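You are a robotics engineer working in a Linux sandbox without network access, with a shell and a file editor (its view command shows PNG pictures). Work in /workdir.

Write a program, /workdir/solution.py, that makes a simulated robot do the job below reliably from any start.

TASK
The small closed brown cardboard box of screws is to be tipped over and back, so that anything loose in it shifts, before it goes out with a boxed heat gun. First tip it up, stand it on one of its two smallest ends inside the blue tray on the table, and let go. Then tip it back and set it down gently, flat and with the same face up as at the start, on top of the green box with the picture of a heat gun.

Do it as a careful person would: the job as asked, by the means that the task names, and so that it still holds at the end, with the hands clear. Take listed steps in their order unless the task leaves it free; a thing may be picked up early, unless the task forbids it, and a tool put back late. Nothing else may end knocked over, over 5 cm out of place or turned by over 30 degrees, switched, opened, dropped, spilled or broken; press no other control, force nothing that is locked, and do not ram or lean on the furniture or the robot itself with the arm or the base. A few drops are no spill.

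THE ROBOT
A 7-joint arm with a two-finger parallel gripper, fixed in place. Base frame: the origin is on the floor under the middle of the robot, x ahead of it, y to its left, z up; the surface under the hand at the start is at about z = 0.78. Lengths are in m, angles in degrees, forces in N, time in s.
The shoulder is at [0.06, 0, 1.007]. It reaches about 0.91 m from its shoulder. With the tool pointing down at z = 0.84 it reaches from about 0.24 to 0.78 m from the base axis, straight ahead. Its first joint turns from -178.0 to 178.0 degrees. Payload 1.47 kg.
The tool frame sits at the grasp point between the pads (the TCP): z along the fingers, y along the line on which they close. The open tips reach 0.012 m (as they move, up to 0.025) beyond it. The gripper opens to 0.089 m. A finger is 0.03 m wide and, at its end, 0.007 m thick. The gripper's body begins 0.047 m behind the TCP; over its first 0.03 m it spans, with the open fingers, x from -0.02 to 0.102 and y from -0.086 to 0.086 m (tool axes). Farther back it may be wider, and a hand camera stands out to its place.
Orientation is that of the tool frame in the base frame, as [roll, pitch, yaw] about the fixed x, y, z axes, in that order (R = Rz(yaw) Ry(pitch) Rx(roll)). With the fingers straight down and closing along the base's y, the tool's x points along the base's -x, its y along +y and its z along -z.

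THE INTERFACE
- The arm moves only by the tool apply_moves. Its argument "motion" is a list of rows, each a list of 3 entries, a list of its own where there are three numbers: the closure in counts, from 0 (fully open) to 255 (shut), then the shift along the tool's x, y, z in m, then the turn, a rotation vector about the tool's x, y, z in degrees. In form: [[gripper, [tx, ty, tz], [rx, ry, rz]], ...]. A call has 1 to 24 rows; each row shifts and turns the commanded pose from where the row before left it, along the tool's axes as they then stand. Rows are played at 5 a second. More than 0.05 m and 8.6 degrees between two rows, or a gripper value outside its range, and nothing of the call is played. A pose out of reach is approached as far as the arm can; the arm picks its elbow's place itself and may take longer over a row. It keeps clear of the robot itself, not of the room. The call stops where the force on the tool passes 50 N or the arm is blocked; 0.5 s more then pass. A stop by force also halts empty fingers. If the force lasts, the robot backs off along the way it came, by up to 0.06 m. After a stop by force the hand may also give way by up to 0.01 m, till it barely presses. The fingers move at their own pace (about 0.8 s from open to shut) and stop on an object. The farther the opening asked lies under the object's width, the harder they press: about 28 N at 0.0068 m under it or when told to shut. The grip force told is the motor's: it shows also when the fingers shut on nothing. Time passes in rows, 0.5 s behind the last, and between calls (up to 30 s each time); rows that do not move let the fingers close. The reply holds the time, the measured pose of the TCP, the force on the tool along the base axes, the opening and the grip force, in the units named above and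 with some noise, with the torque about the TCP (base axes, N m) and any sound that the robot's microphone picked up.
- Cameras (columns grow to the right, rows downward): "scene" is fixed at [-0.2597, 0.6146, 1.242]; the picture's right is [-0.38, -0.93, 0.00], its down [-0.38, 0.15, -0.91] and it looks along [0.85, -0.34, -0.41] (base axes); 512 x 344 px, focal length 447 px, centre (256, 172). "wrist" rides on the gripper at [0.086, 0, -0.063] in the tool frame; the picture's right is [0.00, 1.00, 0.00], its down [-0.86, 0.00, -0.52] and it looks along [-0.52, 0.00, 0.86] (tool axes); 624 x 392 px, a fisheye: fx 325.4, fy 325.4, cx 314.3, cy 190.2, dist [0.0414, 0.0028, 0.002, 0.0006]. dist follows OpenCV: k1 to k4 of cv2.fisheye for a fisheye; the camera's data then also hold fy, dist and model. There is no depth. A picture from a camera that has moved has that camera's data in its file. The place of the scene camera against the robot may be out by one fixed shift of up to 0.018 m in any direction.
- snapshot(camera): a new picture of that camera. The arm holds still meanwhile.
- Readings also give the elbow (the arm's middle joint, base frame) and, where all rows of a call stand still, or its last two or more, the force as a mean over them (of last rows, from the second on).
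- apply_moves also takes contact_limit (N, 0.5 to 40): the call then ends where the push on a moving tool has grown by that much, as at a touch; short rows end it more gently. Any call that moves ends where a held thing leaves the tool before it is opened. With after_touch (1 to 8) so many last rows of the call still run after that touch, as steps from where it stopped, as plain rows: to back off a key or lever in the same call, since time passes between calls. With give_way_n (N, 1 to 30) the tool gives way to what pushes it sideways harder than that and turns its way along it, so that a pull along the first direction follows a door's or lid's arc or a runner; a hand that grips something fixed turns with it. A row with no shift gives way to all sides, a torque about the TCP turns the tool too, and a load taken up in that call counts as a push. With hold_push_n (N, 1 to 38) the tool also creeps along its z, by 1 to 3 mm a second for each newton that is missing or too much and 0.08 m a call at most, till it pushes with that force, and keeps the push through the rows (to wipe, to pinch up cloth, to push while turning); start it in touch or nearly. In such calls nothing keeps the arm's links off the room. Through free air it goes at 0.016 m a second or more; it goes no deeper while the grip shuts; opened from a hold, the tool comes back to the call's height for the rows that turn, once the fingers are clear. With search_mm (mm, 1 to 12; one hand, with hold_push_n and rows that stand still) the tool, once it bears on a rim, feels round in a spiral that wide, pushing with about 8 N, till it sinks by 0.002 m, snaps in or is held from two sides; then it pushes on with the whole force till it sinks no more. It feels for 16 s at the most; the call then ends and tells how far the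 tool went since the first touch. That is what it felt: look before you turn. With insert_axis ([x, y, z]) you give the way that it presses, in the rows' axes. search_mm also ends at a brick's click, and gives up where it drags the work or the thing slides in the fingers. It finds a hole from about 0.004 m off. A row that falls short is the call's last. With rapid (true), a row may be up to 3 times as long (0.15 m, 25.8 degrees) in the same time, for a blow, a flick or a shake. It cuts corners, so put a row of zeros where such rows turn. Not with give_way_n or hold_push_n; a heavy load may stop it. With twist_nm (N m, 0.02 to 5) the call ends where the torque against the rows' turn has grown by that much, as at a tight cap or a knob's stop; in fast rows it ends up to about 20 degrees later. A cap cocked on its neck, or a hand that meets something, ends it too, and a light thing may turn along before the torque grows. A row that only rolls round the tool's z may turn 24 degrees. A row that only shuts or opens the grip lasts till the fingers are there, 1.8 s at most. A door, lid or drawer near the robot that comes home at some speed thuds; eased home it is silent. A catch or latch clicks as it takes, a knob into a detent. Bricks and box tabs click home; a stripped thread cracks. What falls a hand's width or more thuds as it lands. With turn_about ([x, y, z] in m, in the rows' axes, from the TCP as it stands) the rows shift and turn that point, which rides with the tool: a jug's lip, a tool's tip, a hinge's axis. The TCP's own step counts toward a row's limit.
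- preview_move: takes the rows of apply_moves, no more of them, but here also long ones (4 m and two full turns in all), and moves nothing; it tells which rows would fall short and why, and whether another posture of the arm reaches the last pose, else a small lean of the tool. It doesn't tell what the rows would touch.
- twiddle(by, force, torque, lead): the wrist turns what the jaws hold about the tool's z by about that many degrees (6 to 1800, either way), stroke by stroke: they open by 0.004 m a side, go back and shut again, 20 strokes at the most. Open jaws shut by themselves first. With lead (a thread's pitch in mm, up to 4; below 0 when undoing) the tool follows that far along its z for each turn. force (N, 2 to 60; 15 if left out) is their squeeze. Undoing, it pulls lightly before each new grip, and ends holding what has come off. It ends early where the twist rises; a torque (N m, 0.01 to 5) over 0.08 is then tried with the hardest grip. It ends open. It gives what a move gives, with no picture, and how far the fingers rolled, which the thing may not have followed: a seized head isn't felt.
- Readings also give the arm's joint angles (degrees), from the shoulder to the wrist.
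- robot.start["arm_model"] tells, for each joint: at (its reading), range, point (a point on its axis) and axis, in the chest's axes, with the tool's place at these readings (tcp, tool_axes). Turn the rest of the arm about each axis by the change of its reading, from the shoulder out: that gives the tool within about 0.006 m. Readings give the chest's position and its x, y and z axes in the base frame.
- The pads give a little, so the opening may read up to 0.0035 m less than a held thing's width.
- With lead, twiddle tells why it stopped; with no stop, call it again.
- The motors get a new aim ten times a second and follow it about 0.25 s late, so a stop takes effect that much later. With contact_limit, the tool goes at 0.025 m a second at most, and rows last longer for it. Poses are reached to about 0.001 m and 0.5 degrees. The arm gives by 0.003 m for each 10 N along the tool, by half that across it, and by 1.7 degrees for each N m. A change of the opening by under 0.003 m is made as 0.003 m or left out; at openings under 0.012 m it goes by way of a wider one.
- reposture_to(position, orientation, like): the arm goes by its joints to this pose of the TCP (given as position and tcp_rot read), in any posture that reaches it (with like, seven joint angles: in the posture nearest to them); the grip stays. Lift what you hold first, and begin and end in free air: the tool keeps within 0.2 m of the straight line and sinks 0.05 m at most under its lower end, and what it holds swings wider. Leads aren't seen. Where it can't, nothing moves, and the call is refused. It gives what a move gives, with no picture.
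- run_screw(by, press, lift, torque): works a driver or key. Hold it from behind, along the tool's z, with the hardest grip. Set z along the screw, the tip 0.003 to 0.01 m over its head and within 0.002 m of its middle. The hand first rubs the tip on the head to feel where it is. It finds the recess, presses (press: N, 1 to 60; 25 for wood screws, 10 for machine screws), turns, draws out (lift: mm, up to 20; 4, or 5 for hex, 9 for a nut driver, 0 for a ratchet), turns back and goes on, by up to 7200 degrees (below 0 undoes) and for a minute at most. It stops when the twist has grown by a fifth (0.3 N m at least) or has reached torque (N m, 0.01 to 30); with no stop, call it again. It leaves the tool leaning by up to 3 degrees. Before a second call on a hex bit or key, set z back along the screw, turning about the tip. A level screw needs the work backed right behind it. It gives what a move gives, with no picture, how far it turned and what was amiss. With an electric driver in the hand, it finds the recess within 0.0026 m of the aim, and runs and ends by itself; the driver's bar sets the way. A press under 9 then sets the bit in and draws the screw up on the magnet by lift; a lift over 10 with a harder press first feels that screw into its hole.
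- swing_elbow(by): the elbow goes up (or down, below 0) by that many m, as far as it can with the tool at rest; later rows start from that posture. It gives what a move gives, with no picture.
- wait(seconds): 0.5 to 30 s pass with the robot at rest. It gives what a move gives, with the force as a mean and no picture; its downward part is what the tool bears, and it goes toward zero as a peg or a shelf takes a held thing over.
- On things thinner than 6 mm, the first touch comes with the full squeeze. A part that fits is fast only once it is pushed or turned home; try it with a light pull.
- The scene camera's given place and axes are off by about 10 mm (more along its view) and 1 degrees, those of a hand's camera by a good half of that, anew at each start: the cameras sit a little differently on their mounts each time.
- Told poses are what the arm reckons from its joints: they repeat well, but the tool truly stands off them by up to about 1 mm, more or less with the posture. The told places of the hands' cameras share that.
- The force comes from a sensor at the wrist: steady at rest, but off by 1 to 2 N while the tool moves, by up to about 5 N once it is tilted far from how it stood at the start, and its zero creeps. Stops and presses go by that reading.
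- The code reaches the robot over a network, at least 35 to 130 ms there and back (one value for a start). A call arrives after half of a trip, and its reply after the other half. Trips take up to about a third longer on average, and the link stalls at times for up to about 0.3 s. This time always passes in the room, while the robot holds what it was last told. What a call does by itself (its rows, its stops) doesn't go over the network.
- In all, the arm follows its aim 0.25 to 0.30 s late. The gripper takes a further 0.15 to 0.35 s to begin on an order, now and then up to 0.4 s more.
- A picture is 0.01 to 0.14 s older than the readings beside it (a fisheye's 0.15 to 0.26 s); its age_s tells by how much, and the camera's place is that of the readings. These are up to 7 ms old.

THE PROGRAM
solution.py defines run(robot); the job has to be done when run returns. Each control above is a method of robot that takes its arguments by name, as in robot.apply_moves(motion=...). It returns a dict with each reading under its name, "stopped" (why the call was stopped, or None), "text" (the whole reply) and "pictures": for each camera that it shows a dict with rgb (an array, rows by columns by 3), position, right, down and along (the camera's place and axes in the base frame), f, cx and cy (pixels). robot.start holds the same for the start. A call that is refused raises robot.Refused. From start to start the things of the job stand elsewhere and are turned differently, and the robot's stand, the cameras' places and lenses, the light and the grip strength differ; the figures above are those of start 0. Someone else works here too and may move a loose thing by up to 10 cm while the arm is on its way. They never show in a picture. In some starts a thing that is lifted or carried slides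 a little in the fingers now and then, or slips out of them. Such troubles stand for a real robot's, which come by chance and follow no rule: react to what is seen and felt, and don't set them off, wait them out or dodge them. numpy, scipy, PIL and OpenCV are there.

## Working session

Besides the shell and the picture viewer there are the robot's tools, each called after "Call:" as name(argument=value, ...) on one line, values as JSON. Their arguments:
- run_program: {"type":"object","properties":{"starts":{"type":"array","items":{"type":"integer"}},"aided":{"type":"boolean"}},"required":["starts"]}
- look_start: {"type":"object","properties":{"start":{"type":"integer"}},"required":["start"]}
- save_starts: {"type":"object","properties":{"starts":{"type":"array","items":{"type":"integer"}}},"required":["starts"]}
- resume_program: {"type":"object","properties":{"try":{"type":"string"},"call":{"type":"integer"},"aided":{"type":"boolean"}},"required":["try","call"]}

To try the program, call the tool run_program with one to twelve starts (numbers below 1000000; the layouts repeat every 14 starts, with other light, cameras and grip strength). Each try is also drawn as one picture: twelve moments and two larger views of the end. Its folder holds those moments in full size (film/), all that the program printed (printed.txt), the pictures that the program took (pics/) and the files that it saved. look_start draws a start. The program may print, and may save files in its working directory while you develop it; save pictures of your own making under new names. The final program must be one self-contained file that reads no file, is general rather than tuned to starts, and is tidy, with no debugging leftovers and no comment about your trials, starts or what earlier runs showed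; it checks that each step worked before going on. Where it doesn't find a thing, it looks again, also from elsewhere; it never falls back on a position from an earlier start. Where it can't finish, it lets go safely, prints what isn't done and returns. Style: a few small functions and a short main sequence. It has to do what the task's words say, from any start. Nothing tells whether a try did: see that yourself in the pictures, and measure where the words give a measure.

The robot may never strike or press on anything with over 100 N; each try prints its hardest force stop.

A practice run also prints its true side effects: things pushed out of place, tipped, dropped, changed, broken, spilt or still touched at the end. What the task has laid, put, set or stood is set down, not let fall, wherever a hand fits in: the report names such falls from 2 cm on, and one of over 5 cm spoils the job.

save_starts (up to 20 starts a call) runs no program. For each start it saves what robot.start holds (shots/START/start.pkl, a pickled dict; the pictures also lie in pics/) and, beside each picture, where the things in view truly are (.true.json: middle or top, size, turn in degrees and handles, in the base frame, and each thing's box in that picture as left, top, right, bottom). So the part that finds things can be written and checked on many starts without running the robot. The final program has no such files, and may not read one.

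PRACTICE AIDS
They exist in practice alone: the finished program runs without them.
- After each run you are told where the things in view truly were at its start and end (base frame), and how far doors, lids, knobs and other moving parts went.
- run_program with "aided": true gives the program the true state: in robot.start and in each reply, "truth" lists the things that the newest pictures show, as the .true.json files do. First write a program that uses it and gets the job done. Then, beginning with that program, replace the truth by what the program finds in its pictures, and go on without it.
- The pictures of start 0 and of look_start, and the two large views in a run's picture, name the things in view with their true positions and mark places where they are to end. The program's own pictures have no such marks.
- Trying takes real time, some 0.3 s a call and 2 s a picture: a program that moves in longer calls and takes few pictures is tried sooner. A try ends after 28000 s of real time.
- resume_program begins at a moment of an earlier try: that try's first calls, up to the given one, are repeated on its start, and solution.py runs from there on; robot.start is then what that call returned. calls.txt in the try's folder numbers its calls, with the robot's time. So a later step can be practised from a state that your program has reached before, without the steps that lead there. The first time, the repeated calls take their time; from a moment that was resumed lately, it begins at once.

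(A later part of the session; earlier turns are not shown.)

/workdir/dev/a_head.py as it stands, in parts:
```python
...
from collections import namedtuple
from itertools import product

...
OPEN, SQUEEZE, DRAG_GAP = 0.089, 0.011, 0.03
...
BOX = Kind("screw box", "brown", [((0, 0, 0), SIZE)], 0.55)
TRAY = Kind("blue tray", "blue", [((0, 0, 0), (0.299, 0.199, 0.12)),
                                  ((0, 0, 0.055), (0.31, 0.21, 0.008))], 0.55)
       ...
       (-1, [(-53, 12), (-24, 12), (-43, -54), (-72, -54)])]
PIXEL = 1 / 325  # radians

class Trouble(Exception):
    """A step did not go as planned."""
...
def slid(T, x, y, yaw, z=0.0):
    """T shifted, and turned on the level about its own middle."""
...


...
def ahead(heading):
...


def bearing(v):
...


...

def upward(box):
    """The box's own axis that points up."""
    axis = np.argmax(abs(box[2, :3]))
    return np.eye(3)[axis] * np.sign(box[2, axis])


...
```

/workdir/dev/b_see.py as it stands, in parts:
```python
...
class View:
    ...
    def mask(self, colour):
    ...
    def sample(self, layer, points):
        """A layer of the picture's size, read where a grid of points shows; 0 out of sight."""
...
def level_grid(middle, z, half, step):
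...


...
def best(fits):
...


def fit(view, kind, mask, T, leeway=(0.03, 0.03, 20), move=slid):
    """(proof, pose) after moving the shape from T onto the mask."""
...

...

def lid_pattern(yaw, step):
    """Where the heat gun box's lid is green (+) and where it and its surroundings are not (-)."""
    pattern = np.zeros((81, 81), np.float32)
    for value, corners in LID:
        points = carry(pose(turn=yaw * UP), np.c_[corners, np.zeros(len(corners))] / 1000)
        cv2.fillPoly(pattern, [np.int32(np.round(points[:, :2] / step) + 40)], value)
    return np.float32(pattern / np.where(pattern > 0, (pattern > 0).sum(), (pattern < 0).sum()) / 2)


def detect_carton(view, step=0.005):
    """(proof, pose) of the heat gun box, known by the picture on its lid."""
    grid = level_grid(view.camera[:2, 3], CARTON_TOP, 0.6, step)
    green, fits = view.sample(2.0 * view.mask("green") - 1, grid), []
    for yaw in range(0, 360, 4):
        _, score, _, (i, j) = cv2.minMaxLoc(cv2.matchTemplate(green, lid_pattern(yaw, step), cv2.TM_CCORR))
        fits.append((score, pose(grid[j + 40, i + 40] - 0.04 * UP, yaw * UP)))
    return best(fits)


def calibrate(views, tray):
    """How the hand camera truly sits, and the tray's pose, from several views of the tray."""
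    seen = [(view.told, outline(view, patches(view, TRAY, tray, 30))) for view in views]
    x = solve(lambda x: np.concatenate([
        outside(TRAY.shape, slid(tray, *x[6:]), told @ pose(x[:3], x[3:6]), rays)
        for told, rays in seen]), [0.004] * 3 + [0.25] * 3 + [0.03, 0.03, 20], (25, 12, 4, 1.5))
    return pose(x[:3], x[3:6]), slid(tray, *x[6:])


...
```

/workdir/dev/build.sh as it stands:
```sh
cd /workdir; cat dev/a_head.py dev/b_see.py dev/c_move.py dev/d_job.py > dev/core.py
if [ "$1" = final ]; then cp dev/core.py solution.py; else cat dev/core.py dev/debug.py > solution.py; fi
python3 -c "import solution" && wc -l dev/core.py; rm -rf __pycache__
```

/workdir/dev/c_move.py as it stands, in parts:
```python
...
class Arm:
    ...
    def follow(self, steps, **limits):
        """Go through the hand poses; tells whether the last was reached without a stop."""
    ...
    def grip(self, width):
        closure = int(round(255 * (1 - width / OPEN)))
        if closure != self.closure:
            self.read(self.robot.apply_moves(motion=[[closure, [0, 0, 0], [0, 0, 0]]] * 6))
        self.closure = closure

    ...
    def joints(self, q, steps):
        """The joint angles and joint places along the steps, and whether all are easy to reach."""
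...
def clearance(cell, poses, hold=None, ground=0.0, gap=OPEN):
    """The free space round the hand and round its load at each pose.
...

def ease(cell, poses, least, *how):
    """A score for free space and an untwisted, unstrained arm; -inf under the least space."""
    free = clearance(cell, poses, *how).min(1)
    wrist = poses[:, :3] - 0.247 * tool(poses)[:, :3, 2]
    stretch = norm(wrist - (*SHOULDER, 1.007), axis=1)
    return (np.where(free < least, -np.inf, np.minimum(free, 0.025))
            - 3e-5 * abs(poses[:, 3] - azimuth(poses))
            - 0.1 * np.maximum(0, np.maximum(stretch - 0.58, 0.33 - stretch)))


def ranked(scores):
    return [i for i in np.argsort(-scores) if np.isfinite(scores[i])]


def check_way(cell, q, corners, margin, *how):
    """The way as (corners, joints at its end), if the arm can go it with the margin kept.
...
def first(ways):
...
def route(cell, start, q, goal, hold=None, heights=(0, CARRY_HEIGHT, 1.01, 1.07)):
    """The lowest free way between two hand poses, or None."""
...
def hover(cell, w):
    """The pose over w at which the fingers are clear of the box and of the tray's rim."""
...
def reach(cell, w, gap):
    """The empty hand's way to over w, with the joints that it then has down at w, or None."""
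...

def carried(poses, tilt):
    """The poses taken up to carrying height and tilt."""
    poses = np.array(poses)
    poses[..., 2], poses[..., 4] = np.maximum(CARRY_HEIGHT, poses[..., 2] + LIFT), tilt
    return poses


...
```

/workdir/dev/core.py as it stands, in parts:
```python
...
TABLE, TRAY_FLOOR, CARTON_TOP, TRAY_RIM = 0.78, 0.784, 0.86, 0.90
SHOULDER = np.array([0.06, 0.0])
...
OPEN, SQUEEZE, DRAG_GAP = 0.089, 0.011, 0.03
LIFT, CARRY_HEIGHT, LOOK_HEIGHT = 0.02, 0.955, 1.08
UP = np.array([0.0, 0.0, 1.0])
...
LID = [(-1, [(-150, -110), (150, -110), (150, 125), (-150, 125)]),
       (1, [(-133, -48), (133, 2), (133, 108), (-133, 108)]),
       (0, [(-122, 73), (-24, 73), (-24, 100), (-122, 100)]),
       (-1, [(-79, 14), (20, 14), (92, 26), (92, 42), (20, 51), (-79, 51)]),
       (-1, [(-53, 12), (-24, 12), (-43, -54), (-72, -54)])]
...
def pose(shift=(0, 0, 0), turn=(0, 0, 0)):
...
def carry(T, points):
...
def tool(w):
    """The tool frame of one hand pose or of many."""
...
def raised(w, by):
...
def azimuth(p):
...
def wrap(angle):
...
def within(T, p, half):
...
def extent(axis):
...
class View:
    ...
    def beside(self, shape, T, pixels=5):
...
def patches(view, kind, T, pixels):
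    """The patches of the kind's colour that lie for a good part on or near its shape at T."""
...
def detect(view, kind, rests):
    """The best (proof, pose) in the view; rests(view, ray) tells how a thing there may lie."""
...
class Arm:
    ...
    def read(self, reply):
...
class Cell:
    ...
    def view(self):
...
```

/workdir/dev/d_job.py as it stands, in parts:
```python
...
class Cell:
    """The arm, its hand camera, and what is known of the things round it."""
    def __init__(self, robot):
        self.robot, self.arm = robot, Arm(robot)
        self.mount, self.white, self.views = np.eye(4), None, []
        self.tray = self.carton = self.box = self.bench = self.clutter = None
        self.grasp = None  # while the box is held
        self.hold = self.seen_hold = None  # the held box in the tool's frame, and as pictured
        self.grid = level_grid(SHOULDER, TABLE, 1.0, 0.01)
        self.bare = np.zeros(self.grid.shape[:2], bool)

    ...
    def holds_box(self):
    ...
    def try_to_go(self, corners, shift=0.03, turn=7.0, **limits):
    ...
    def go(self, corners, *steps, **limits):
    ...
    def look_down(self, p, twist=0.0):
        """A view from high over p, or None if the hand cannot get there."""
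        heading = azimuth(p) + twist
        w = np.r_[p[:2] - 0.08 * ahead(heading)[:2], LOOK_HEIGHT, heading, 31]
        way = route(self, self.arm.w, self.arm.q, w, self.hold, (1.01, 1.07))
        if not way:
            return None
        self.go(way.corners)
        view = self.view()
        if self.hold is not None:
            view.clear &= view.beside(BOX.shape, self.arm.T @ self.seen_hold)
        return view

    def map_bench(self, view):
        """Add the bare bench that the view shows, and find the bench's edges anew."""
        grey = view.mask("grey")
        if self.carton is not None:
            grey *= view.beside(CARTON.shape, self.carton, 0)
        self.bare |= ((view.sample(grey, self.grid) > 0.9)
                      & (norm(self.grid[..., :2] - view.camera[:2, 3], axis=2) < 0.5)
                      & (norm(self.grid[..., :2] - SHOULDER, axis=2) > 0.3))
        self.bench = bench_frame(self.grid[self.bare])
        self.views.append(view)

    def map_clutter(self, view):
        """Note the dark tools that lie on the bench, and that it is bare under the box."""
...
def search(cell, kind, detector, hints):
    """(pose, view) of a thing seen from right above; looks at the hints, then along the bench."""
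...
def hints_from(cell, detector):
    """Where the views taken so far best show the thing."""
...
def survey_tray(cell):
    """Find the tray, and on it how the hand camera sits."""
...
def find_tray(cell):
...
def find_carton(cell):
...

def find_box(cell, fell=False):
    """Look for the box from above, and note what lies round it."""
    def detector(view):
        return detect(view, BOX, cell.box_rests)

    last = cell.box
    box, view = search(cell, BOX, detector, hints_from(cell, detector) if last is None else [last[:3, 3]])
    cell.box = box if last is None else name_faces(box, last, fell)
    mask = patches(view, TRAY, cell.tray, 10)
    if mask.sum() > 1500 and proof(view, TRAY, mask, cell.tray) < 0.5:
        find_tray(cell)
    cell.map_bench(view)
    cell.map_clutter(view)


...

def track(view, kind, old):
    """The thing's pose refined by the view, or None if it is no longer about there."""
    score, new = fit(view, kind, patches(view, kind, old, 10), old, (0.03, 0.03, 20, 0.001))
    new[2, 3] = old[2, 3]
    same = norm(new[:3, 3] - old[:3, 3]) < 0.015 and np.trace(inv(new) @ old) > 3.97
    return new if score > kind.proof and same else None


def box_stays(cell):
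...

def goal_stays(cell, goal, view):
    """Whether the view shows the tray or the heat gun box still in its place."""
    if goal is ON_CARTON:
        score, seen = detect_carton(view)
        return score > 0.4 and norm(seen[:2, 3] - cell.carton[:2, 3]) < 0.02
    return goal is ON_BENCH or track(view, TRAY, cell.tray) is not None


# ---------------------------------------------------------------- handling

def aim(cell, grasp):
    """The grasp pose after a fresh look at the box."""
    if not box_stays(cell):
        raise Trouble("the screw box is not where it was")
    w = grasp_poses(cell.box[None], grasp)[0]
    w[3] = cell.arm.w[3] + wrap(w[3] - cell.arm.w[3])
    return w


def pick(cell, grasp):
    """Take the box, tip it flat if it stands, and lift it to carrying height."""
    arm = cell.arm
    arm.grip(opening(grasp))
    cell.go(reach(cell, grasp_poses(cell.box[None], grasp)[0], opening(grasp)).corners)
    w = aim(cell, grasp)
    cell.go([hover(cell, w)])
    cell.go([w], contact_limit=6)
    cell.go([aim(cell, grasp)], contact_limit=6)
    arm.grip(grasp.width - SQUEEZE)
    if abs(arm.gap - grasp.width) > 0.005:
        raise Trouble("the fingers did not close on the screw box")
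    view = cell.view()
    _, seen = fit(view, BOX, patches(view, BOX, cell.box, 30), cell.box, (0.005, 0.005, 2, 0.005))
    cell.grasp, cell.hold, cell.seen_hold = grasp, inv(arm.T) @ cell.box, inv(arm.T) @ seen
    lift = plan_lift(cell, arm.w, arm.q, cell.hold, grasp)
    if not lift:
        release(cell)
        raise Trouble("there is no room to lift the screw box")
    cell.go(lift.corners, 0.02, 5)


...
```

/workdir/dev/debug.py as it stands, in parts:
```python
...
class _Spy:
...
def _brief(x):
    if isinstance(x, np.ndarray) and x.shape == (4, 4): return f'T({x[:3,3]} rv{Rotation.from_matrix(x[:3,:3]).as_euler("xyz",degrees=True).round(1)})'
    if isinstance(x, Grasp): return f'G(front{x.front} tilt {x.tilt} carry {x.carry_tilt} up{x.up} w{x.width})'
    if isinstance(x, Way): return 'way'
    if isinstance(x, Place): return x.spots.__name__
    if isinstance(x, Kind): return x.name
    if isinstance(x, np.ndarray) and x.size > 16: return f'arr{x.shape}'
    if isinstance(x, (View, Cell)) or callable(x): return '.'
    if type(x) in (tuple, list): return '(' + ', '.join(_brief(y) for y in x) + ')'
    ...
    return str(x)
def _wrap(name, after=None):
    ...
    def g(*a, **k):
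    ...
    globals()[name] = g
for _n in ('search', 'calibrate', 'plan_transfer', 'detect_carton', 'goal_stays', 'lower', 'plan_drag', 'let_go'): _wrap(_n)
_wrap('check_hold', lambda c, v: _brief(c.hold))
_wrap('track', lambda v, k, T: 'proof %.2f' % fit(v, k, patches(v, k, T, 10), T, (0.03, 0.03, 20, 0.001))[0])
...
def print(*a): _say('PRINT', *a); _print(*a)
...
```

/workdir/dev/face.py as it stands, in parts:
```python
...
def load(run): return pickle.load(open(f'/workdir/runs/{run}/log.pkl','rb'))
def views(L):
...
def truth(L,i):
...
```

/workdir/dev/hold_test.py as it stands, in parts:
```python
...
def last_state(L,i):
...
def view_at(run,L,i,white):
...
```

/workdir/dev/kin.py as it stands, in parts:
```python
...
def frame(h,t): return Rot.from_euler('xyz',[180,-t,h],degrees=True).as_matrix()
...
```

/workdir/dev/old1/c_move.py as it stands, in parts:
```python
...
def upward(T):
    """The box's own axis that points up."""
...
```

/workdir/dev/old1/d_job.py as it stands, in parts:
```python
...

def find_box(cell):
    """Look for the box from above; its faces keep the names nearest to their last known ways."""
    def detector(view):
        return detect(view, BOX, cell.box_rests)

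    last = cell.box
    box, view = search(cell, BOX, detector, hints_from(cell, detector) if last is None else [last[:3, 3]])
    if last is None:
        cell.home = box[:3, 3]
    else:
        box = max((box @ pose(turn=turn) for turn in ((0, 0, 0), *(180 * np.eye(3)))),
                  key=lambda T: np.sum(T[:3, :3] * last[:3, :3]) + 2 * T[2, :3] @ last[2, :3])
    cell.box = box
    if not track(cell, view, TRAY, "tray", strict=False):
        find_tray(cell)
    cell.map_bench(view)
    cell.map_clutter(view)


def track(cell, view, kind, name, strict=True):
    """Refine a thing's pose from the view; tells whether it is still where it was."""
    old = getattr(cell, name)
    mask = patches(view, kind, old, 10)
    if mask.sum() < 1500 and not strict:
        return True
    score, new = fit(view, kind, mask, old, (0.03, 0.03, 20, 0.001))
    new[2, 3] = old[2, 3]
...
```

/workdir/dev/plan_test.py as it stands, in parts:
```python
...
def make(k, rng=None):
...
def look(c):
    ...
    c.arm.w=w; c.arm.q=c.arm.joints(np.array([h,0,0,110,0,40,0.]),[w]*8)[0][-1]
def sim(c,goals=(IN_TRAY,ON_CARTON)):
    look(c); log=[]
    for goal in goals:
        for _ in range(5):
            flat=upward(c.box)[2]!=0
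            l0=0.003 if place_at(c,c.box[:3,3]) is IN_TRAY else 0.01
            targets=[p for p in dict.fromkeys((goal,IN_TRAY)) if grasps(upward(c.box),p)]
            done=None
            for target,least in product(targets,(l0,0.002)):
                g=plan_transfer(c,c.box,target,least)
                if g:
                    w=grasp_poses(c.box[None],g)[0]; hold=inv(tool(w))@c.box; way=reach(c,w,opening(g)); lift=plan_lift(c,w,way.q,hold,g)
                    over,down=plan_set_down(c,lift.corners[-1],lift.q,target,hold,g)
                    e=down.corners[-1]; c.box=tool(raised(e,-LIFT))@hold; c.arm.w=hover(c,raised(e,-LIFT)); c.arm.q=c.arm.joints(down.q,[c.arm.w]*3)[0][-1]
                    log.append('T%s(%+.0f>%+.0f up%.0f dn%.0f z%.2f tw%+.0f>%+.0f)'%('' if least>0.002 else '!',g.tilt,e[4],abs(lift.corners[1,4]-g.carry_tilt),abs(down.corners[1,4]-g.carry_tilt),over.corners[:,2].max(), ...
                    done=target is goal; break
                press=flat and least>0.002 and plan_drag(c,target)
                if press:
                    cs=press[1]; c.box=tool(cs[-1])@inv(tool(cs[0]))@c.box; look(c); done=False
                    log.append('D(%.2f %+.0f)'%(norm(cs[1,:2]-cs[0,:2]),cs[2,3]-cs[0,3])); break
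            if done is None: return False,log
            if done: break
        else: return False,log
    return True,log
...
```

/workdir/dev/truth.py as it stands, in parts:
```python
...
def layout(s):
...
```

```bash
cd /workdir; mkdir -p dev/old2; cp dev/[a-d]_*.py dev/old2/; python3 - <<'E'
import re
def sub(f,a,b):
    s=open(f).read(); assert s.count(a)==1,(f,a,s.count(a)); open(f,'w').write(s.replace(a,b))
def between(f,a,b,new):
    s=open(f).read(); i=s.index(a); j=s.index(b,i) if b else len(s); open(f,'w').write(s[:i]+new+s[j:])
f='dev/b_see.py'
between(f,'def lid_pattern','def calibrate','''def lid_pattern(yaw, step):
    """Where the heat gun box's lid is green (1) and where it and its surroundings are not (-1)."""
    pattern = np.zeros((81, 81), np.float32)
    for value, corners in LID:
        points = carry(pose(turn=yaw * UP), np.c_[corners, np.zeros(len(corners))] / 1000)
        cv2.fillPoly(pattern, [np.int32(np.round(points[:, :2] / step) + 40)], value)
    return pattern


def detect_carton(view, step=0.005):
    """(proof, pose) of the heat gun box, known by the part of its lid's picture that shows."""
    def greenness(part):
        total, share = (cv2.matchTemplate(layer, np.float32(part / part.sum()), cv2.TM_CCORR)
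                        for layer in (green, abs(green)))
        return total / np.maximum(share, 0.4)

    grid = level_grid(view.camera[:2, 3], CARTON_TOP, 0.6, step)
    green, fits = view.sample(2.0 * view.mask("green") - 1, grid), []
    for yaw in range(0, 360, 4):
        pattern = lid_pattern(yaw, step)
        _, score, _, (i, j) = cv2.minMaxLoc((greenness(pattern > 0) - greenness(pattern < 0)) / 2)
        fits.append((score, pose(grid[j + 40, i + 40] - 0.04 * UP, yaw * UP)))
    return best(fits)


''')
E
sh dev/build.sh; cat > dev/carton_test.py <<'E'
from hold_test import *
import os,time
from truth import layout
for run in sorted(os.listdir('/workdir/runs')):
    if not run.startswith(('011','008')) or not os.path.exists(f'/workdir/runs/{run}/log.pkl'): continue
    L=load(run); snaps,white=views(L); g=layout(int(run.split('start')[1]))['gun']; out=[]
    for i in snaps[:26]:
        try: v,H=view_at(run,L,i,white)
        except Exception as e: print(run,e); break
        r=last_state(L,i); t=truth(L,i); held=r['finger_force']>10
        if held: v.clear&=(cv2.dilate(v.mask('brown'),np.ones((11,11)))==0)
        s,T=detect_carton(v); e=norm(T[:2,3]-g[0][:2])
        if s>0.45 or norm(H[:2,3]-g[0][:2])<0.15: out.append('%d%s:%.2f/%s'%(i,'h'*held,s,'%d'%(e*1000) if e<0.03 else 'WRONG'))
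    print(run,' '.join(out),flush=True)
E
cd dev; export OMP_NUM_THREADS=1; time python3 carton_test.py
```

```text
1051 dev/core.py
008_start12 4:0.61/WRONG 6:0.85/1 8:0.97/2 10:0.73/WRONG 12:0.50/WRONG 26:0.50/WRONG 29:0.50/WRONG 40:0.64/WRONG 42:0.68/WRONG 44:0.50/WRONG 58:0.50/WRONG 60:0.50/WRONG 62:0.45/WRONG 70:0.65/WRONG 72:0.80/WRONG 74:0.50/WRONG
008_start26 4:0.58/WRONG 6:0.92/4 8:0.94/0 10:0.69/WRONG 12:0.50/WRONG 26:0.69/WRONG 28:0.50/WRONG 37h:0.50/WRONG 44:0.50/WRONG 46:0.50/WRONG 48:0.50/WRONG 53:0.85/16 55:0.50/WRONG 58:0.50/WRONG 63:0.83/14 65:0.50/WRONG 68:0.50/WRONG 73:0.86/15 75:0.50/WRONG 78:0.50/WRONG 83:0.82/21 85:0.70/WRONG
008_start33 4:0.50/WRONG 6:0.50/WRONG 8:0.74/WRONG 10:0.63/WRONG 13:0.93/2 15:0.93/4 17:0.67/WRONG 19:0.50/WRONG 22:0.50/WRONG 24h:0.50/WRONG 27h:0.75/WRONG 34:0.50/WRONG 36:0.62/WRONG 38:0.54/WRONG 40h:0.63/WRONG 43h:0.91/6 50:0.56/WRONG
008_start4 4:0.55/WRONG 6:0.93/4 8:0.93/6 10:0.66/WRONG 12:0.50/WRONG 20h:0.67/WRONG 27:0.50/WRONG 31:0.77/8 33:0.50/WRONG 37:0.78/8 39:0.50/WRONG 42:0.50/WRONG 46:0.78/7 48:0.50/WRONG 52:0.78/8 54:0.53/WRONG 57:0.50/WRONG 61:0.80/10 63:0.53/WRONG 66:0.50/WRONG 70:0.80/8 72:0.53/WRONG 75:0.50/WRONG 79:0.81/8
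008_start6 4:0.51/18 6:0.95/0 8:0.95/4 10:0.74/WRONG 12:0.47/WRONG 16:0.62/WRONG 18:0.68/WRONG 21:0.74/WRONG 24:0.69/WRONG 27:0.72/WRONG 30:0.72/WRONG 33:0.70/WRONG 36:0.63/WRONG 39:0.71/WRONG 42:0.67/WRONG
008_start7 4:0.50/WRONG 6:0.96/3 8:0.94/2 10:0.50/WRONG 12:0.50/WRONG 27:0.50/WRONG 29:0.50/WRONG 31:0.45/WRONG 36h:0.50/WRONG 43:0.50/WRONG 45:0.50/WRONG 49:0.76/4 51:0.50/WRONG 55:0.74/9 57:0.50/WRONG 60:0.50/WRONG 64:0.78/5 66:0.50/WRONG 69:0.50/WRONG 71h:0.47/WRONG 75h:0.50/WRONG 81h:0.50/WRONG
011_start26 4:0.63/WRONG 6:0.92/4 8:0.94/1 10:0.61/WRONG 13:0.50/WRONG 21:0.70/WRONG 24:0.50/WRONG 31:0.78/WRONG 33:0.50/WRONG 42h:0.51/WRONG 49:0.50/WRONG 51:0.50/WRONG 54:0.50/WRONG 61h:0.62/WRONG 63h:0.88/4 65h:0.51/20 67h:0.95/6 69h:0.84/4 71h:0.63/WRONG 78:0.96/3 80:0.95/3 82:0.92/9 84:0.50/WRONG
011_start4 4:0.68/WRONG 6:0.92/6 8:0.93/5 10:0.65/WRONG 12:0.50/WRONG 21h:0.88/8 28:0.51/WRONG 30:0.53/WRONG 33:0.50/WRONG 40h:0.74/WRONG 42h:0.95/5 44h:0.72/WRONG 46h:0.59/WRONG 49h:0.91/4 51h:0.93/6 53h:0.86/10 55h:0.67/WRONG 58h:0.68/WRONG 62:0.64/WRONG 64:0.84/1 66:0.86/8 68:0.85/2 70:0.83/6
011_start5 4:0.50/WRONG 6:0.50/WRONG 8:0.50/WRONG 10:0.94/4 12:0.94/2 14:0.51/WRONG 16:0.50/WRONG 25h:0.55/WRONG 32:0.50/WRONG 34:0.50/WRONG 37:0.50/WRONG 44h:0.66/WRONG 46h:0.79/0 48h:0.67/WRONG 50h:0.58/WRONG 53h:0.50/WRONG 55h:0.88/2 57h:0.79/WRONG 59h:0.66/WRONG 61h:0.94/5 63h:0.80/WRONG 65h:0.62/WRONG 68h:0.53/WRONG
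011_start6 4:0.51/23 6:0.95/0 8:0.94/4 10:0.78/WRONG 13:0.50/WRONG 20:0.68/WRONG 23:0.51/WRONG 30:0.66/WRONG 33:0.58/WRONG
011_start7 4:0.50/WRONG 6:0.95/3 8:0.94/3 10:0.50/WRONG 13:0.50/WRONG 20:0.50/WRONG 23:0.50/WRONG 30:0.50/WRONG 33:0.50/WRONG 40:0.50/WRONG 43:0.50/WRONG 50:0.50/WRONG 53:0.50/WRONG 60:0.50/WRONG 63:0.50/WRONG 70:0.50/WRONG 73:0.50/WRONG 80:0.50/WRONG 83:0.50/WRONG 90:0.50/WRONG 93:0.50/WRONG 100:0.50/WRONG 103:0.50/WRONG 110:0.53/WRONG 113:0.50/WRONG 120:0.50/WRONG
real	1m9.970s
user	1m9.369s
sys	0m0.496s
```

```bash
cd /workdir; cp dev/old2/b_see.py dev/b_see.py; cat > dev/ed.py <<'E'
def sub(f,a,b):
    f='/workdir/dev/'+f; s=open(f).read(); assert s.count(a)==1,(f,a,s.count(a)); open(f,'w').write(s.replace(a,b))
def cut(f,a,b,new):
    f='/workdir/dev/'+f; s=open(f).read(); i=s.index(a); j=s.index(b,i) if b else len(s); open(f,'w').write(s[:i]+new+s[j:])
E
cd dev; python3 - <<'E'
from ed import *
cut('b_see.py','def lid_pattern','def calibrate','''def lid_pattern(yaw):
    """Where the heat gun box's lid is green (+) and where it and its surroundings are not (-)."""
    pattern = np.zeros((81, 81), np.float32)
    for value, corners in LID:
        points = carry(pose(turn=yaw * UP), np.c_[corners, np.zeros(len(corners))] / 1000)
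        cv2.fillPoly(pattern, [np.int32(np.round(points[:, :2] / LID_STEP) + 40)], value)
    return np.float32(pattern / np.where(pattern > 0, (pattern > 0).sum(), (pattern < 0).sum()) / 2)


def detect_carton(view):
    """(proof, pose) of the heat gun box, known by the picture on its lid."""
    grid = level_grid(view.camera[:2, 3], CARTON_TOP, 0.6, LID_STEP)
    green, fits = view.sample(2.0 * view.mask("green") - 1, grid), []
    for yaw in range(0, 360, 4):
        _, score, _, (i, j) = cv2.minMaxLoc(cv2.matchTemplate(green, lid_pattern(yaw), cv2.TM_CCORR))
        fits.append((score, pose(grid[j + 40, i + 40] - 0.04 * UP, yaw * UP)))
    return best(fits)


def lid_agreement(view, carton):
    """From -1 to 1, how well the part of the lid that is in sight fits that pose."""
    grid = level_grid(carton[:3, 3], CARTON_TOP, 40 * LID_STEP, LID_STEP)
    votes = view.sample(2.0 * view.mask("green") - 1, grid) * lid_pattern(bearing(carton[:3, 0]))
    return votes.sum() / (abs(votes).sum() + 0.01)


''')
sub('a_head.py',"PIXEL = 1 / 325  # radians","LID_STEP, PIXEL = 0.005, 1 / 325  # metres, radians")
E
sh build.sh; cat > carton_test.py <<'E'
from hold_test import *
import os,time
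from truth import layout
for run in sorted(os.listdir('/workdir/runs')):
    if not os.path.exists(f'/workdir/runs/{run}/log.pkl') or not os.path.exists(f'/workdir/runs/{run}/trace.txt'): continue
    L=load(run); snaps,white=views(L); g=layout(int(run.split('start')[1]))['gun']; out=[]
    for i in snaps:
        r=last_state(L,i)
        if r['finger_force']<10 or norm(np.array(r['position'][:2])-g[0][:2])>0.06 or r['position'][2]>1: continue
        v,H=view_at(run,L,i,white)
        v.clear&=(cv2.dilate(v.mask('brown'),np.ones((11,11)))==0)
        T=pose(g[0],g[1]*UP)
        print(run,i,r['tcp_rot'],'%.2f'%lid_agreement(v,T),[np.round([lid_agreement(v,slid(T,*(d*ahead(a)[:2]),0)) for a in range(0,360,45)],1).tolist() for d in (0.03,0.06)])
E
python3 carton_test.py
```

```text
1052 dev/core.py
007_start5 43 [-179.9, 38.7, 119.2] 0.00 [[0.0, 0.0, 0.0, 0.0, 0.0, 0.0, 0.0, 0.0], [0.0, 0.0, 0.0, 0.0, 0.0, 0.0, 0.0, 0.0]]
008_start12 122 [179.7, 37.4, -71.1] 0.87 [[0.10000000149011612, 0.5, 0.30000001192092896, 0.30000001192092896, 0.30000001192092896, 0.6000000238418579, 0.20000000298023224, 0.20000000298023224], [-0.0, 0.30000001192092896, -0.0, -0.0, -0.10000000149011612, 0.4000000059604645, -0.10000000149011612, 0.10000000149011612]]
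008_start33 43 [179.6, 37.3, 118.4] 0.82 [[0.30000001192092896, 0.5, 0.10000000149011612, 0.10000000149011612, 0.10000000149011612, 0.5, 0.4000000059604645, 0.4000000059604645], [-0.10000000149011612, 0.20000000298023224, -0.20000000298023224, -0.0, -0.20000000298023224, 0.30000001192092896, 0.0, 0.10000000149011612]]
011_start26 61 [-179.7, -60.0, -11.3] 0.85 [[0.4000000059604645, 0.4000000059604645, 0.4000000059604645, 0.5, 0.30000001192092896, 0.5, 0.6000000238418579, 0.6000000238418579], [0.30000001192092896, 0.20000000298023224, 0.30000001192092896, 0.20000000298023224, -0.20000000298023224, 0.6000000238418579, 0.4000000059604645, 0.5]]
011_start4 40 [-180.0, -60.3, -35.9] 0.89 [[0.30000001192092896, 0.4000000059604645, 0.20000000298023224, 0.6000000238418579, 0.30000001192092896, 0.6000000238418579, 0.30000001192092896, 0.4000000059604645], [0.0, -0.10000000149011612, 0.10000000149011612, 0.10000000149011612, 0.10000000149011612, 0.699999988079071, 0.0, 0.10000000149011612]]
011_start5 44 [-179.8, -45.0, -16.2] 0.89 [[0.30000001192092896, 0.4000000059604645, 0.30000001192092896, 0.5, 0.20000000298023224, 0.6000000238418579, 0.10000000149011612, 0.20000000298023224], [-0.10000000149011612, 0.0, -0.20000000298023224, 0.5, 0.0, 0.6000000238418579, -0.30000001192092896, -0.30000001192092896]]
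011_start5 87 [179.6, -22.7, -0.5] 0.94 [[0.30000001192092896, 0.5, 0.30000001192092896, 0.4000000059604645, 0.10000000149011612, 0.5, 0.20000000298023224, 0.30000001192092896], [-0.10000000149011612, 0.20000000298023224, -0.0, 0.10000000149011612, -0.10000000149011612, 0.30000001192092896, -0.20000000298023224, -0.20000000298023224]]
```

```bash
cd /workdir/dev; python3 - <<'E'
from ed import *
sub('b_see.py','''    """From -1 to 1, how well the part of the lid that is in sight fits that pose."""''','''    """From -1 to 1, how little the part of the lid that is in sight speaks against that pose."""''')
sub('b_see.py',"return votes.sum() / (abs(votes).sum() + 0.01)","return (votes.sum() + 0.02) / (abs(votes).sum() + 0.02)")
sub('c_move.py',"closure = int(round(255 * (1 - width / OPEN)))","closure = int(round(255 * max(0, 1 - width / OPEN)))")
cut('c_move.py','def carried(',None,'''def carried(poses, grasp, tilt=None):
    """The poses taken up to the grasp's carrying height, at its carrying tilt or another."""
    poses = np.array(poses)
    poses[..., 2] = np.maximum(grasp.goal.carry_height, poses[..., 2] + LIFT)
    poses[..., 4] = grasp.carry_tilt if tilt is None else tilt
    return poses


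def lifts(w, grasp):
    """Ways from a resting pose up to carrying height and tilt; first those that tip lowest."""
    low = raised(w, LIFT)
    for tilt in np.linspace(grasp.carry_tilt, w[4], 7 if abs(grasp.carry_tilt - w[4]) > 20 else 1):
        yield np.array([low, [*low[:4], tilt], carried(w, grasp, tilt), carried(w, grasp)])


def plan_lift(cell, w, q, hold, grasp):
    ground = place_at(cell, w[:3]).height
    return first(check_way(cell, q, corners, 0.008, hold, ground, grasp.width)
                 for corners in lifts(w, grasp))


def grasps(up, goal):
    """The ways to hold a box that has `up` upwards, so that it can be set down as the goal asks."""
    found = []
    for front, tilt in product(np.vstack([np.eye(3), -np.eye(3)]), np.arange(-60, 61, 7.5)):
        width = extent(np.cross(front, up))
        for new_tilt, new_up in ((tilt, up), (tilt - 90, -front), (tilt + 90, front)):
            if 0 < width < OPEN and abs(new_tilt) <= 60 and tuple(new_up) in goal.ups:
                spot = np.zeros(3)
                for axis, lean in {tuple(up): tilt, tuple(new_up): new_tilt}.items():
                    half, lean = extent(axis) / 2, np.radians(lean)
                    fingertips = 0.018 * np.cos(lean) + 0.015 * abs(np.sin(lean)) + 0.005
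                    spot += np.array(axis) * max(half - 0.022, fingertips - half)
                carry_tilt = tilt if extent(up) <= extent(new_up) else new_tilt
                cost = 1e-4 * abs(tilt + new_tilt - 15) + 0.002 * (carry_tilt < 0)
                found.append(Grasp(front, spot, tilt, width, goal, carry_tilt, new_up, cost))
    return found


def opening(grasp):
    return min(OPEN, grasp.width + 0.02)


def grasp_poses(boxes, grasp):
    p = carry(boxes, grasp.spot)[:, 0]
    twist = wrap(bearing(boxes[:, :3, :3] @ grasp.front) - azimuth(p))
    return np.c_[p, azimuth(p) + twist, np.full(len(p), grasp.tilt)]


def stop_ease(cell, poses, grasp, hold=None):
    """The ease of poses at which the box is taken or set down, and of carrying it over them."""
    ground = place_at(cell, poses[:, :3].mean(0)).height
    return (ease(cell, poses, hold, ground, opening(grasp)) - grasp.cost
            + 0.5 * ease(cell, carried(poses, grasp), None, ground, grasp.width))


def ease_of_taking(cell, boxes, goal):
    """How well a box at each of these poses could be taken for the goal."""
    return np.max([stop_ease(cell, grasp_poses(boxes, grasp), grasp)
                   for grasp in grasps(upward(boxes[0]), goal)], 0)


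def set_down_poses(hold, up, spots, heading):
    """The hand poses that rest the held box with `up` upwards on each spot."""
    x, _, z = hold[:3, :3] @ up
    poses = np.zeros((len(spots), 5))
    poses[:, 3:] = heading, np.degrees(np.arctan2(x, -z))
    poses[:, :3] = spots + extent(up) / 2 * UP - (tool(poses) @ hold)[:, :3, 3]
    return poses


def placings(cell, hold, grasp):
    """Hand poses that set the box down at the grasp's goal, one for each heading, best first."""
    spots, costs = grasp.goal.spots(cell)
    found = []
    for twist in np.arange(-165, 166, 15) if len(spots) else []:
        poses = set_down_poses(hold, grasp.up, spots, azimuth(spots.mean(0)) + twist)
        scores = stop_ease(cell, poses, grasp, hold) - costs
        good = ranked(scores)[:40]
        if good and grasp.goal.then:
            scores[good] += ease_of_taking(cell, tool(poses[good]) @ hold, grasp.goal.then)
        found += [(scores[good[i]], poses[good[i]]) for i in ranked(scores[good])[:1]]
    return [w for _, w in sorted(found, key=lambda f: -f[0])]


def plan_set_down(cell, start, q, hold, grasp):
    """(the way to over the grasp's goal, the way down from there), or None."""
    for heights, w in product(([0], [1.01, 1.07]), placings(cell, hold, grasp)[:10]):
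        over = route(cell, start, q, carried(w, grasp), hold, heights)
        down = over and first(check_way(cell, over.q, corners[::-1], 0.008, hold, grasp.goal.height,
                                        grasp.width) for corners in lifts(w, grasp))
        if down:
            return over, down
    return None


def plan_transfer(cell, goal):
    """A grasp with which the box can be taken and set down at the goal, or None."""
    choices = grasps(upward(cell.box), goal)
    poses = [grasp_poses(cell.box[None], grasp) for grasp in choices]
    for i in ranked(np.hstack([stop_ease(cell, w, grasp) for w, grasp in zip(poses, choices)]))[:6]:
        w, grasp = poses[i][0], choices[i]
        hold = inv(tool(w)) @ cell.box
        way = reach(cell, w, opening(grasp))
        lift = way and plan_lift(cell, w, way.q, hold, grasp)
        if lift and plan_set_down(cell, lift.corners[-1], lift.q, hold, grasp):
            return grasp
    return None


def plan_press(cell, shift):
    """(the way to over the box, the poses of fingertips that draw it along), or None."""
    top = cell.box[:3, 3] + extent(upward(cell.box)) / 2 * UP
    ways = np.array([[[*(top + (lead + part) * shift), azimuth(top) + twist, tilt] for part in (0, 1)]
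                     for lead, twist, tilt in product((0, 0.018 / norm(shift)), range(-150, 151, 15),
                                                      (0, 15, -15, 30))])
    ways[..., :3] -= 0.024 * tool(ways)[..., :3, 2]
    scores = ease(cell, np.vstack(ways), None, top[2], DRAG_GAP).reshape(-1, 2).min(1)
    for i in ranked(scores - 1e-4 * abs(ways[:, 0, 4]))[:4]:
        way = reach(cell, ways[i, 0], DRAG_GAP)
        if way and check_way(cell, way.q, ways[i], 0.006, None, top[2], DRAG_GAP):
            return way, ways[i]
    return None


def plan_drag(cell, goal):
    """How to draw the box straight to where it can be taken for the goal, or None."""
    shifts = np.array([far * ahead(a) for far, a in product((0.02, 0.04, 0.06, 0.08), range(0, 360, 20))])
    boxes = np.array([slid(cell.box, x, y, 0) for x, y, _ in shifts])
    spots, _ = goal.spots(cell)
    astray = cKDTree(spots[:, :2]).query(boxes[:, :2, 3])[0]
    scores = ease_of_taking(cell, boxes, goal) - 0.1 * norm(shifts, axis=1)
    return first(plan_press(cell, shifts[i]) for i in ranked(np.where(astray < 0.02, scores, -np.inf))[:8])


def tray_spots(cell):
    local = np.array(list(product(np.arange(-0.075, 0.076, 0.015), np.arange(-0.05, 0.051, 0.01),
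                                  [TRAY_FLOOR - cell.tray[2, 3]])))
    return carry(cell.tray, local), 0.03 * norm(local[:, :2], axis=1)


def carton_spots(cell):
    local = np.array(list(product((-0.02, 0, 0.02), (-0.015, 0, 0.015), [0.04])))
    return carry(cell.carton, local), 0.1 * norm(local[:, :2], axis=1)


def bench_spots(cell):
    room = cv2.distanceTransform(np.uint8(cell.bare), cv2.DIST_L2, 5)[::2, ::2] * 0.01
    grid = cell.grid[::2, ::2]
    costs = 0.04 * norm(grid[..., :2] - cell.box[:2, 3], axis=2) + 0.1 * np.maximum(0, 0.12 - room)
    good = np.argsort(costs[room > 0.06])[:150]
    return grid[room > 0.06][good], costs[room > 0.06][good]


Way = namedtuple("Way", "corners q")
# `front` (to the heading), `spot` (the TCP) and `up` (at the goal) are in the box's frame.
Grasp = namedtuple("Grasp", "front spot tilt width goal carry_tilt up cost")
# `ups` are the box's axes that may point up there; `then` is where it is to go afterwards.
Place = namedtuple("Place", "height spots ups then carry_height", defaults=((), None, CARRY_HEIGHT))
ON_CARTON = Place(CARTON_TOP, carton_spots, ((0, 0, 1),))
IN_TRAY = Place(TRAY_FLOOR, tray_spots, ((0, 1, 0), (0, -1, 0)), ON_CARTON)
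ON_BENCH = Place(TABLE, bench_spots)


def place_at(cell, p):
    if within(cell.tray, p, (0.15, 0.1)):
        return IN_TRAY
    return ON_CARTON if within(cell.carton, p, (0.135, 0.11)) else ON_BENCH


def next_places(cell, goal):
    """Where the box should go next, and else a better spot close by to take it from."""
    up = upward(cell.box)
    target = goal if grasps(up, goal) else IN_TRAY
    return target, place_at(cell, cell.box[:3, 3])._replace(ups=(tuple(up),), then=target, carry_height=0)

''')
cut('c_move.py','def ease(','def ranked','''def ease(cell, poses, *how):
    """A score for free space and an untwisted, unstrained arm; -inf where the hand does not fit."""
    free = clearance(cell, poses, *how).min(1)
    wrist = poses[:, :3] - 0.247 * tool(poses)[:, :3, 2]
    stretch = norm(wrist - (*SHOULDER, 1.007), axis=1)
    return (np.where(free < 0.004, -np.inf, np.minimum(free, 0.025))
            - 3e-5 * abs(poses[:, 3] - azimuth(poses))
            - 0.1 * np.maximum(0, np.maximum(stretch - 0.58, 0.33 - stretch)))


''')
cut('plan_test.py','def sim(',None,'''def sim(c,goals=(IN_TRAY,ON_CARTON)):
    look(c); log=[]
    for goal in goals:
        for _ in range(7):
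            places=next_places(c,goal)
            g=first(plan_transfer(c,p) for p in places)
            if g:
                w=grasp_poses(c.box[None],g)[0]; hold=inv(tool(w))@c.box; way=reach(c,w,opening(g)); lift=plan_lift(c,w,way.q,hold,g)
                over,down=plan_set_down(c,lift.corners[-1],lift.q,hold,g); b0=c.box
                e=down.corners[-1]; c.box=tool(raised(e,-LIFT))@hold; c.arm.w=hover(c,raised(e,-LIFT)); c.arm.q=c.arm.joints(down.q,[c.arm.w]*3)[0][-1]
                log.append('%s(%+.0f>%+.0f d%.2f z%.2f tw%+.0f>%+.0f f%.0f)'%('T' if g.goal is places[0] else 'R',g.tilt,e[4],norm(b0[:2,3]-c.box[:2,3]),over.corners[:,2].max(),w[3]-azimuth(w),e[3]-azimuth(e),1000*clearance(c,w[None],None,place_at(c,w[:3]).height,opening(g)).min()))
                if g.goal is goal: break
                continue
            press=plan_drag(c,places[1])
            if not press: return False,log
            cs=press[1]; c.box=tool(cs[-1])@inv(tool(cs[0]))@c.box; look(c)
            log.append('D(%.2f %+.0f)'%(norm(cs[1,:2]-cs[0,:2]),cs[0,4]))
        else: return False,log
    return True,log
if __name__=='__main__':
    for k in range(14):
        c=make(k); t=time.time(); ok,log=sim(c); print(k,ok,'%.1fs'%(time.time()-t),' '.join(log),flush=True)
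''')
E
sh build.sh; export OMP_NUM_THREADS=1; python3 plan_test.py; nproc
```

```text
1050 dev/core.py
0 True 1.9s T(+38>-53 d0.30 z0.95 tw+86>+31 f25) T(-38>+53 d0.30 z0.95 tw+31>-0 f20)
1 True 6.2s R(+8>+7 d0.08 z0.82 tw+36>+5 f25) T(+45>-45 d0.34 z0.95 tw+5>+91 f25) T(-38>+53 d0.35 z0.95 tw+91>+0 f19)
2 True 1.3s T(+52>-38 d0.28 z0.95 tw-60>-107 f25) T(-38>+52 d0.30 z0.95 tw-107>+16 f20)
3 True 0.7s T(+30>-60 d0.21 z0.95 tw-106>-65 f25) T(-38>+52 d0.35 z0.95 tw-65>+0 f18)
4 True 1.4s T(+52>-38 d0.19 z0.95 tw-31>-48 f18) T(-30>+60 d0.33 z0.95 tw-48>-49 f22)
5 True 0.9s T(+30>-60 d0.32 z0.95 tw+16>+79 f16) T(-38>+52 d0.35 z0.95 tw+79>+0 f14)
6 True 4.5s R(+0>+0 d0.10 z0.82 tw+50>+16 f17) T(+52>-38 d0.34 z0.95 tw+17>+96 f25) T(-30>+60 d0.24 z0.95 tw+96>+79 f22)
7 True 4.6s R(-8>-7 d0.06 z0.82 tw+48>-14 f25) T(+52>-38 d0.22 z0.95 tw-15>-32 f24) T(-30>+60 d0.34 z0.95 tw-32>-49 f22)
8 True 1.3s T(+52>-38 d0.31 z0.95 tw-64>-46 f25) T(-30>+60 d0.32 z0.95 tw-46>-16 f22)
9 True 0.9s T(+45>-45 d0.26 z0.95 tw-119>-81 f25) T(-30>+60 d0.38 z0.95 tw-81>-30 f14)
10 True 1.3s T(+52>-38 d0.28 z0.95 tw-79>-33 f25) T(-38>+53 d0.37 z0.95 tw-33>-16 f18)
11 True 4.6s R(+0>+0 d0.07 z0.82 tw+50>-16 f25) T(+52>-38 d0.29 z0.95 tw-16>-91 f25) T(-30>+60 d0.34 z0.95 tw-91>+18 f20)
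12 True 4.8s R(-15>-15 d0.08 z0.83 tw+73>+166 f25) T(+52>-37 d0.36 z0.95 tw-14>+52 f25) T(-30>+60 d0.25 z0.95 tw+52>+33 f17)
13 True 1.5s T(+52>-38 d0.21 z0.95 tw-54>-61 f25) T(-30>+60 d0.31 z0.95 tw-61>-47 f22)
1
```

```bash
cd /workdir/dev; python3 - <<'E'
from ed import *
sub('c_move.py','''    """A grasp with which the box can be taken and set down at the goal, or None."""''','''    """(a grasp with which the box can be set down at the goal, the way to over it), or None."""''')
sub('c_move.py',"            return grasp\n","            return grasp, way\n")
sub('plan_test.py',"            if g:\n","            if g:\n                g=g[0]\n")
f='d_job.py'
sub(f,'''        self.grasp = None  # while the box is held
        self.hold = self.seen_hold = None  # the held box in the tool's frame, and as pictured
''','''        self.grasp = self.hold = None  # while the box is held: how, and its pose in the tool's frame
        self.fell = self.tumbled = self.doubted = False
''')
cut(f,'        way = route(self, self.arm.w','    def map_bench','''        way = route(self, self.arm.w, self.arm.q, w, None, (1.01, 1.07))
        if not way:
            return None
        self.go(way.corners)
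        return self.view()

''')
cut(f,'def find_box','def track','''def find_box(cell):
    """Look for the box from above, and note what lies round it."""
    def detector(view):
        return detect(view, BOX, cell.box_rests)

    last = cell.box
    box, view = search(cell, BOX, detector, hints_from(cell, detector) if last is None else [last[:3, 3]])
    if last is not None:
        rolled = cell.fell or extent(upward(box)) != extent(upward(last))
        box = name_faces(box, last, rolled)
        cell.fell, cell.tumbled = False, cell.tumbled or rolled
    cell.box = box
    cell.map_bench(view)
    cell.map_clutter(view)


def name_faces(box, last, rolled):
    """Top and bottom look alike: name the faces by how far the box has rolled from `last`."""
    roll = np.cross(UP, box[:3, 3] - last[:3, 3])
    roll *= min(90 / 0.06, 150 / (norm(roll) + 1e-6))
    likely = (pose(turn=roll * rolled) @ last)[:3, :3]
    return max((box @ pose(turn=turn) for turn in ((0, 0, 0), *(180 * np.eye(3)))),
               key=lambda T: np.sum(T[:3, :3] * likely) + 2 * T[2, :3] @ likely[2])


''')
cut(f,'def goal_stays',None,'''def goal_stays(cell, goal, view):
    """Whether the view shows the tray or the heat gun box still in its place."""
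    if goal is IN_TRAY:
        return track(view, TRAY, cell.tray) is not None
    return goal is not ON_CARTON or lid_agreement(view, cell.carton) > 0.65


def has_slid(cell, view):
    """Measure how the held box sits in the fingers, and take it out of the view's free pixels."""
    def slide(T, x, y, z, pitch):
        return hand @ pose((x, y, z), (0, pitch, 0)) @ inv(hand) @ T

    hand = cell.arm.T
    old = hand @ cell.hold
    score, new = fit(view, BOX, patches(view, BOX, old, 30), old, (0.005, 0.002, 0.005, 5), slide)
    view.clear &= view.beside(BOX.shape, new if score > 0.6 else old, 12)
    if score < 0.6 or alike(old, new, 0.006, 4):
        return False
    cell.hold = inv(hand) @ new
    return True


# ---------------------------------------------------------------- handling

def aim(cell, grasp):
    """The grasp pose after a fresh look at the box."""
    if not box_stays(cell):
        raise Trouble("the screw box is not where it was")
    w = grasp_poses(cell.box[None], grasp)[0]
    w[3] = cell.arm.w[3] + wrap(w[3] - cell.arm.w[3])
    return w


def pick(cell, grasp, way):
    """Take the box, tip it flat if it stands, and lift it to carrying height."""
    arm = cell.arm
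    arm.grip(opening(grasp))
    cell.go(way.corners)
    w = aim(cell, grasp)
    cell.go([hover(cell, w)])
    cell.go([w], contact_limit=6)
    cell.go([aim(cell, grasp)], contact_limit=6)
    arm.grip(grasp.width - SQUEEZE)
    hold = inv(arm.T) @ cell.box
    lift = abs(arm.gap - grasp.width) < 0.005 and plan_lift(cell, arm.w, arm.q, hold, grasp)
    if not lift:
        arm.grip(opening(grasp))
        raise Trouble("the fingers got no hold by which to lift the screw box")
    cell.grasp, cell.hold = grasp, hold
    cell.go(lift.corners, 0.02, 5)


def set_down(cell):
    """Carry the box to its goal, lower and tip it, feel for the ground, and let go."""
    arm = cell.arm
    for _ in range(3):
        plan = plan_set_down(cell, arm.w, arm.q, cell.hold, cell.grasp)
        if not plan:
            raise Trouble("there is no free way to set the screw box down")
        over, down = plan
        cell.go(over.corners)
        view = cell.view()
        if not has_slid(cell, view):
            break
    if not cell.doubted and not goal_stays(cell, cell.grasp.goal, view):
        cell.doubted = True
        raise Trouble("the place for the screw box is not where it was")
    cell.go(down.corners, 0.01, 5, contact_limit=8)
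    rest = raised(down.corners[-1], -LIFT)
    if cell.try_to_go([raised(rest, -0.015)], 0.0015, contact_limit=2.5):
        raise Trouble("the screw box met no ground")
    release(cell)


def release(cell):
    """Open the fingers from a hold, and raise them clear of the box."""
    arm = cell.arm
    if cell.grasp:
        cell.fell = not cell.holds_box()
        cell.box = (tool(arm.behind) if cell.fell else arm.T) @ cell.hold
        arm.grip(opening(cell.grasp))
        cell.grasp = cell.hold = None
    if arm.w[2] < CARRY_HEIGHT - 0.01:
        cell.try_to_go([hover(cell, arm.w)], 0.015)


def settle(cell, goal):
    """Give the box a moment, then see how it rests."""
    up = upward(cell.box)
    turn = Rotation.align_vectors([UP], [cell.box[:3, :3] @ up])[0].as_matrix()
    cell.box[:3, :3], cell.box[2, 3] = turn @ cell.box[:3, :3], goal.height + extent(up) / 2
    cell.arm.read(cell.robot.wait(seconds=1.5))
    if not box_stays(cell):
        find_box(cell)


def drag(cell, way, poses):
    """Draw the box along with the fingertips pressed lightly on it."""
    cell.arm.grip(DRAG_GAP)
    cell.go(way.corners)
    if not box_stays(cell):
        raise Trouble("the screw box is not where it was")
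    cell.go([raised(poses[0], 0.016)], contact_limit=5)
    if cell.try_to_go([raised(poses[0], -0.01)], 0.0015, contact_limit=3):
        raise Trouble("the fingertips did not meet the screw box")
    hold = inv(cell.arm.T) @ cell.box
    cell.try_to_go([cell.arm.w + poses[1] - poses[0]], 0.008, hold_push_n=4)
    cell.box = cell.arm.T @ hold
    release(cell)
    cell.arm.grip(OPEN)
    find_box(cell)


def let_go(cell):
    """Free the hand; a box that it still holds is set down on the bench, or else right there."""
    arm, grasp = cell.arm, cell.grasp
    if cell.holds_box():
        cell.grasp = grasp._replace(goal=ON_BENCH, up=upward(tool(carried(arm.w, grasp)) @ cell.hold))
        with suppress(Trouble):
            set_down(cell)
    if cell.holds_box():
        arm.follow(between([arm.w, raised(arm.w, TABLE - arm.w[2])], 0.003), contact_limit=3)
    release(cell)


def advance(cell, goal):
    """One step towards the goal; tells whether the box was set down there."""
    target, close_by = next_places(cell, goal)
    for place in (target, close_by):
        plan = plan_transfer(cell, place)
        if plan:
            pick(cell, *plan)
            set_down(cell)
            settle(cell, place)
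            return place is goal
    plan = plan_drag(cell, close_by)
    if not plan:
        raise Trouble("there is no free way to take the screw box")
    drag(cell, *plan)
    return False


def bring(cell, goal):
    """Work until the box has been set down at the goal and is seen to rest there as asked."""
    for _ in range(12):
        try:
            if (advance(cell, goal) and place_at(cell, cell.box[:3, 3]) is goal
                    and tuple(upward(cell.box)) in goal.ups):
                return
        except Trouble as trouble:
            print(f"Looking again: {trouble}.")
            let_go(cell)
            find_tray(cell)
            find_carton(cell)
            find_box(cell)
    raise Trouble("too many tries went wrong")


def run(robot):
    cell = Cell(robot)
    left = ["standing the screw box in the tray", "laying it on the heat gun box"]
    try:
        survey_tray(cell)
        find_carton(cell)
        find_box(cell)
        bring(cell, IN_TRAY)
        left.pop(0)
        bring(cell, ON_CARTON)
        cell.try_to_go([raised(cell.arm.w, 0.06)])
        print("Done: the screw box stood on end in the tray and now lies on the heat gun box.")
        if cell.tumbled:
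            print("It fell on the way, so which face is up was judged from how it rolled.")
    except (Trouble, robot.Refused) as trouble:
        let_go(cell)
        print(f"Not done: {' and '.join(left)}; {trouble}.")
''')
sub(f,'''    same = norm(new[:3, 3] - old[:3, 3]) < 0.015 and np.trace(inv(new) @ old) > 3.97
    return new if score > kind.proof and same else None''','''    return new if score > kind.proof and alike(old, new, 0.015, 10) else None''')
sub('a_head.py','def upward(box):','''def alike(A, B, shift, turn):
    step = inv(A) @ B
    return norm(step[:3, 3]) < shift and Rotation.from_matrix(step[:3, :3]).magnitude() < np.radians(turn)


def upward(box):''')
sub('a_head.py','from itertools import','from contextlib import suppress\nfrom itertools import')
sub('debug.py',"for _n in ('search', 'calibrate', 'plan_transfer', 'detect_carton', 'goal_stays', 'lower', 'plan_drag', 'let_go'): _wrap(_n)\n_wrap('check_hold',","import warnings as _w; _w.filterwarnings('ignore', 'Gimbal')\nfor _n in ('search', 'calibrate', 'plan_transfer', 'detect_carton', 'lid_agreement', 'plan_drag', 'let_go'): _wrap(_n)\n_wrap('has_slid',")
sub('debug.py',"return x.spots.__name__","return x.spots.__name__ + '/%.2f' % x.carry_height")
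E
sh build.sh
```

```text
1040 dev/core.py
```

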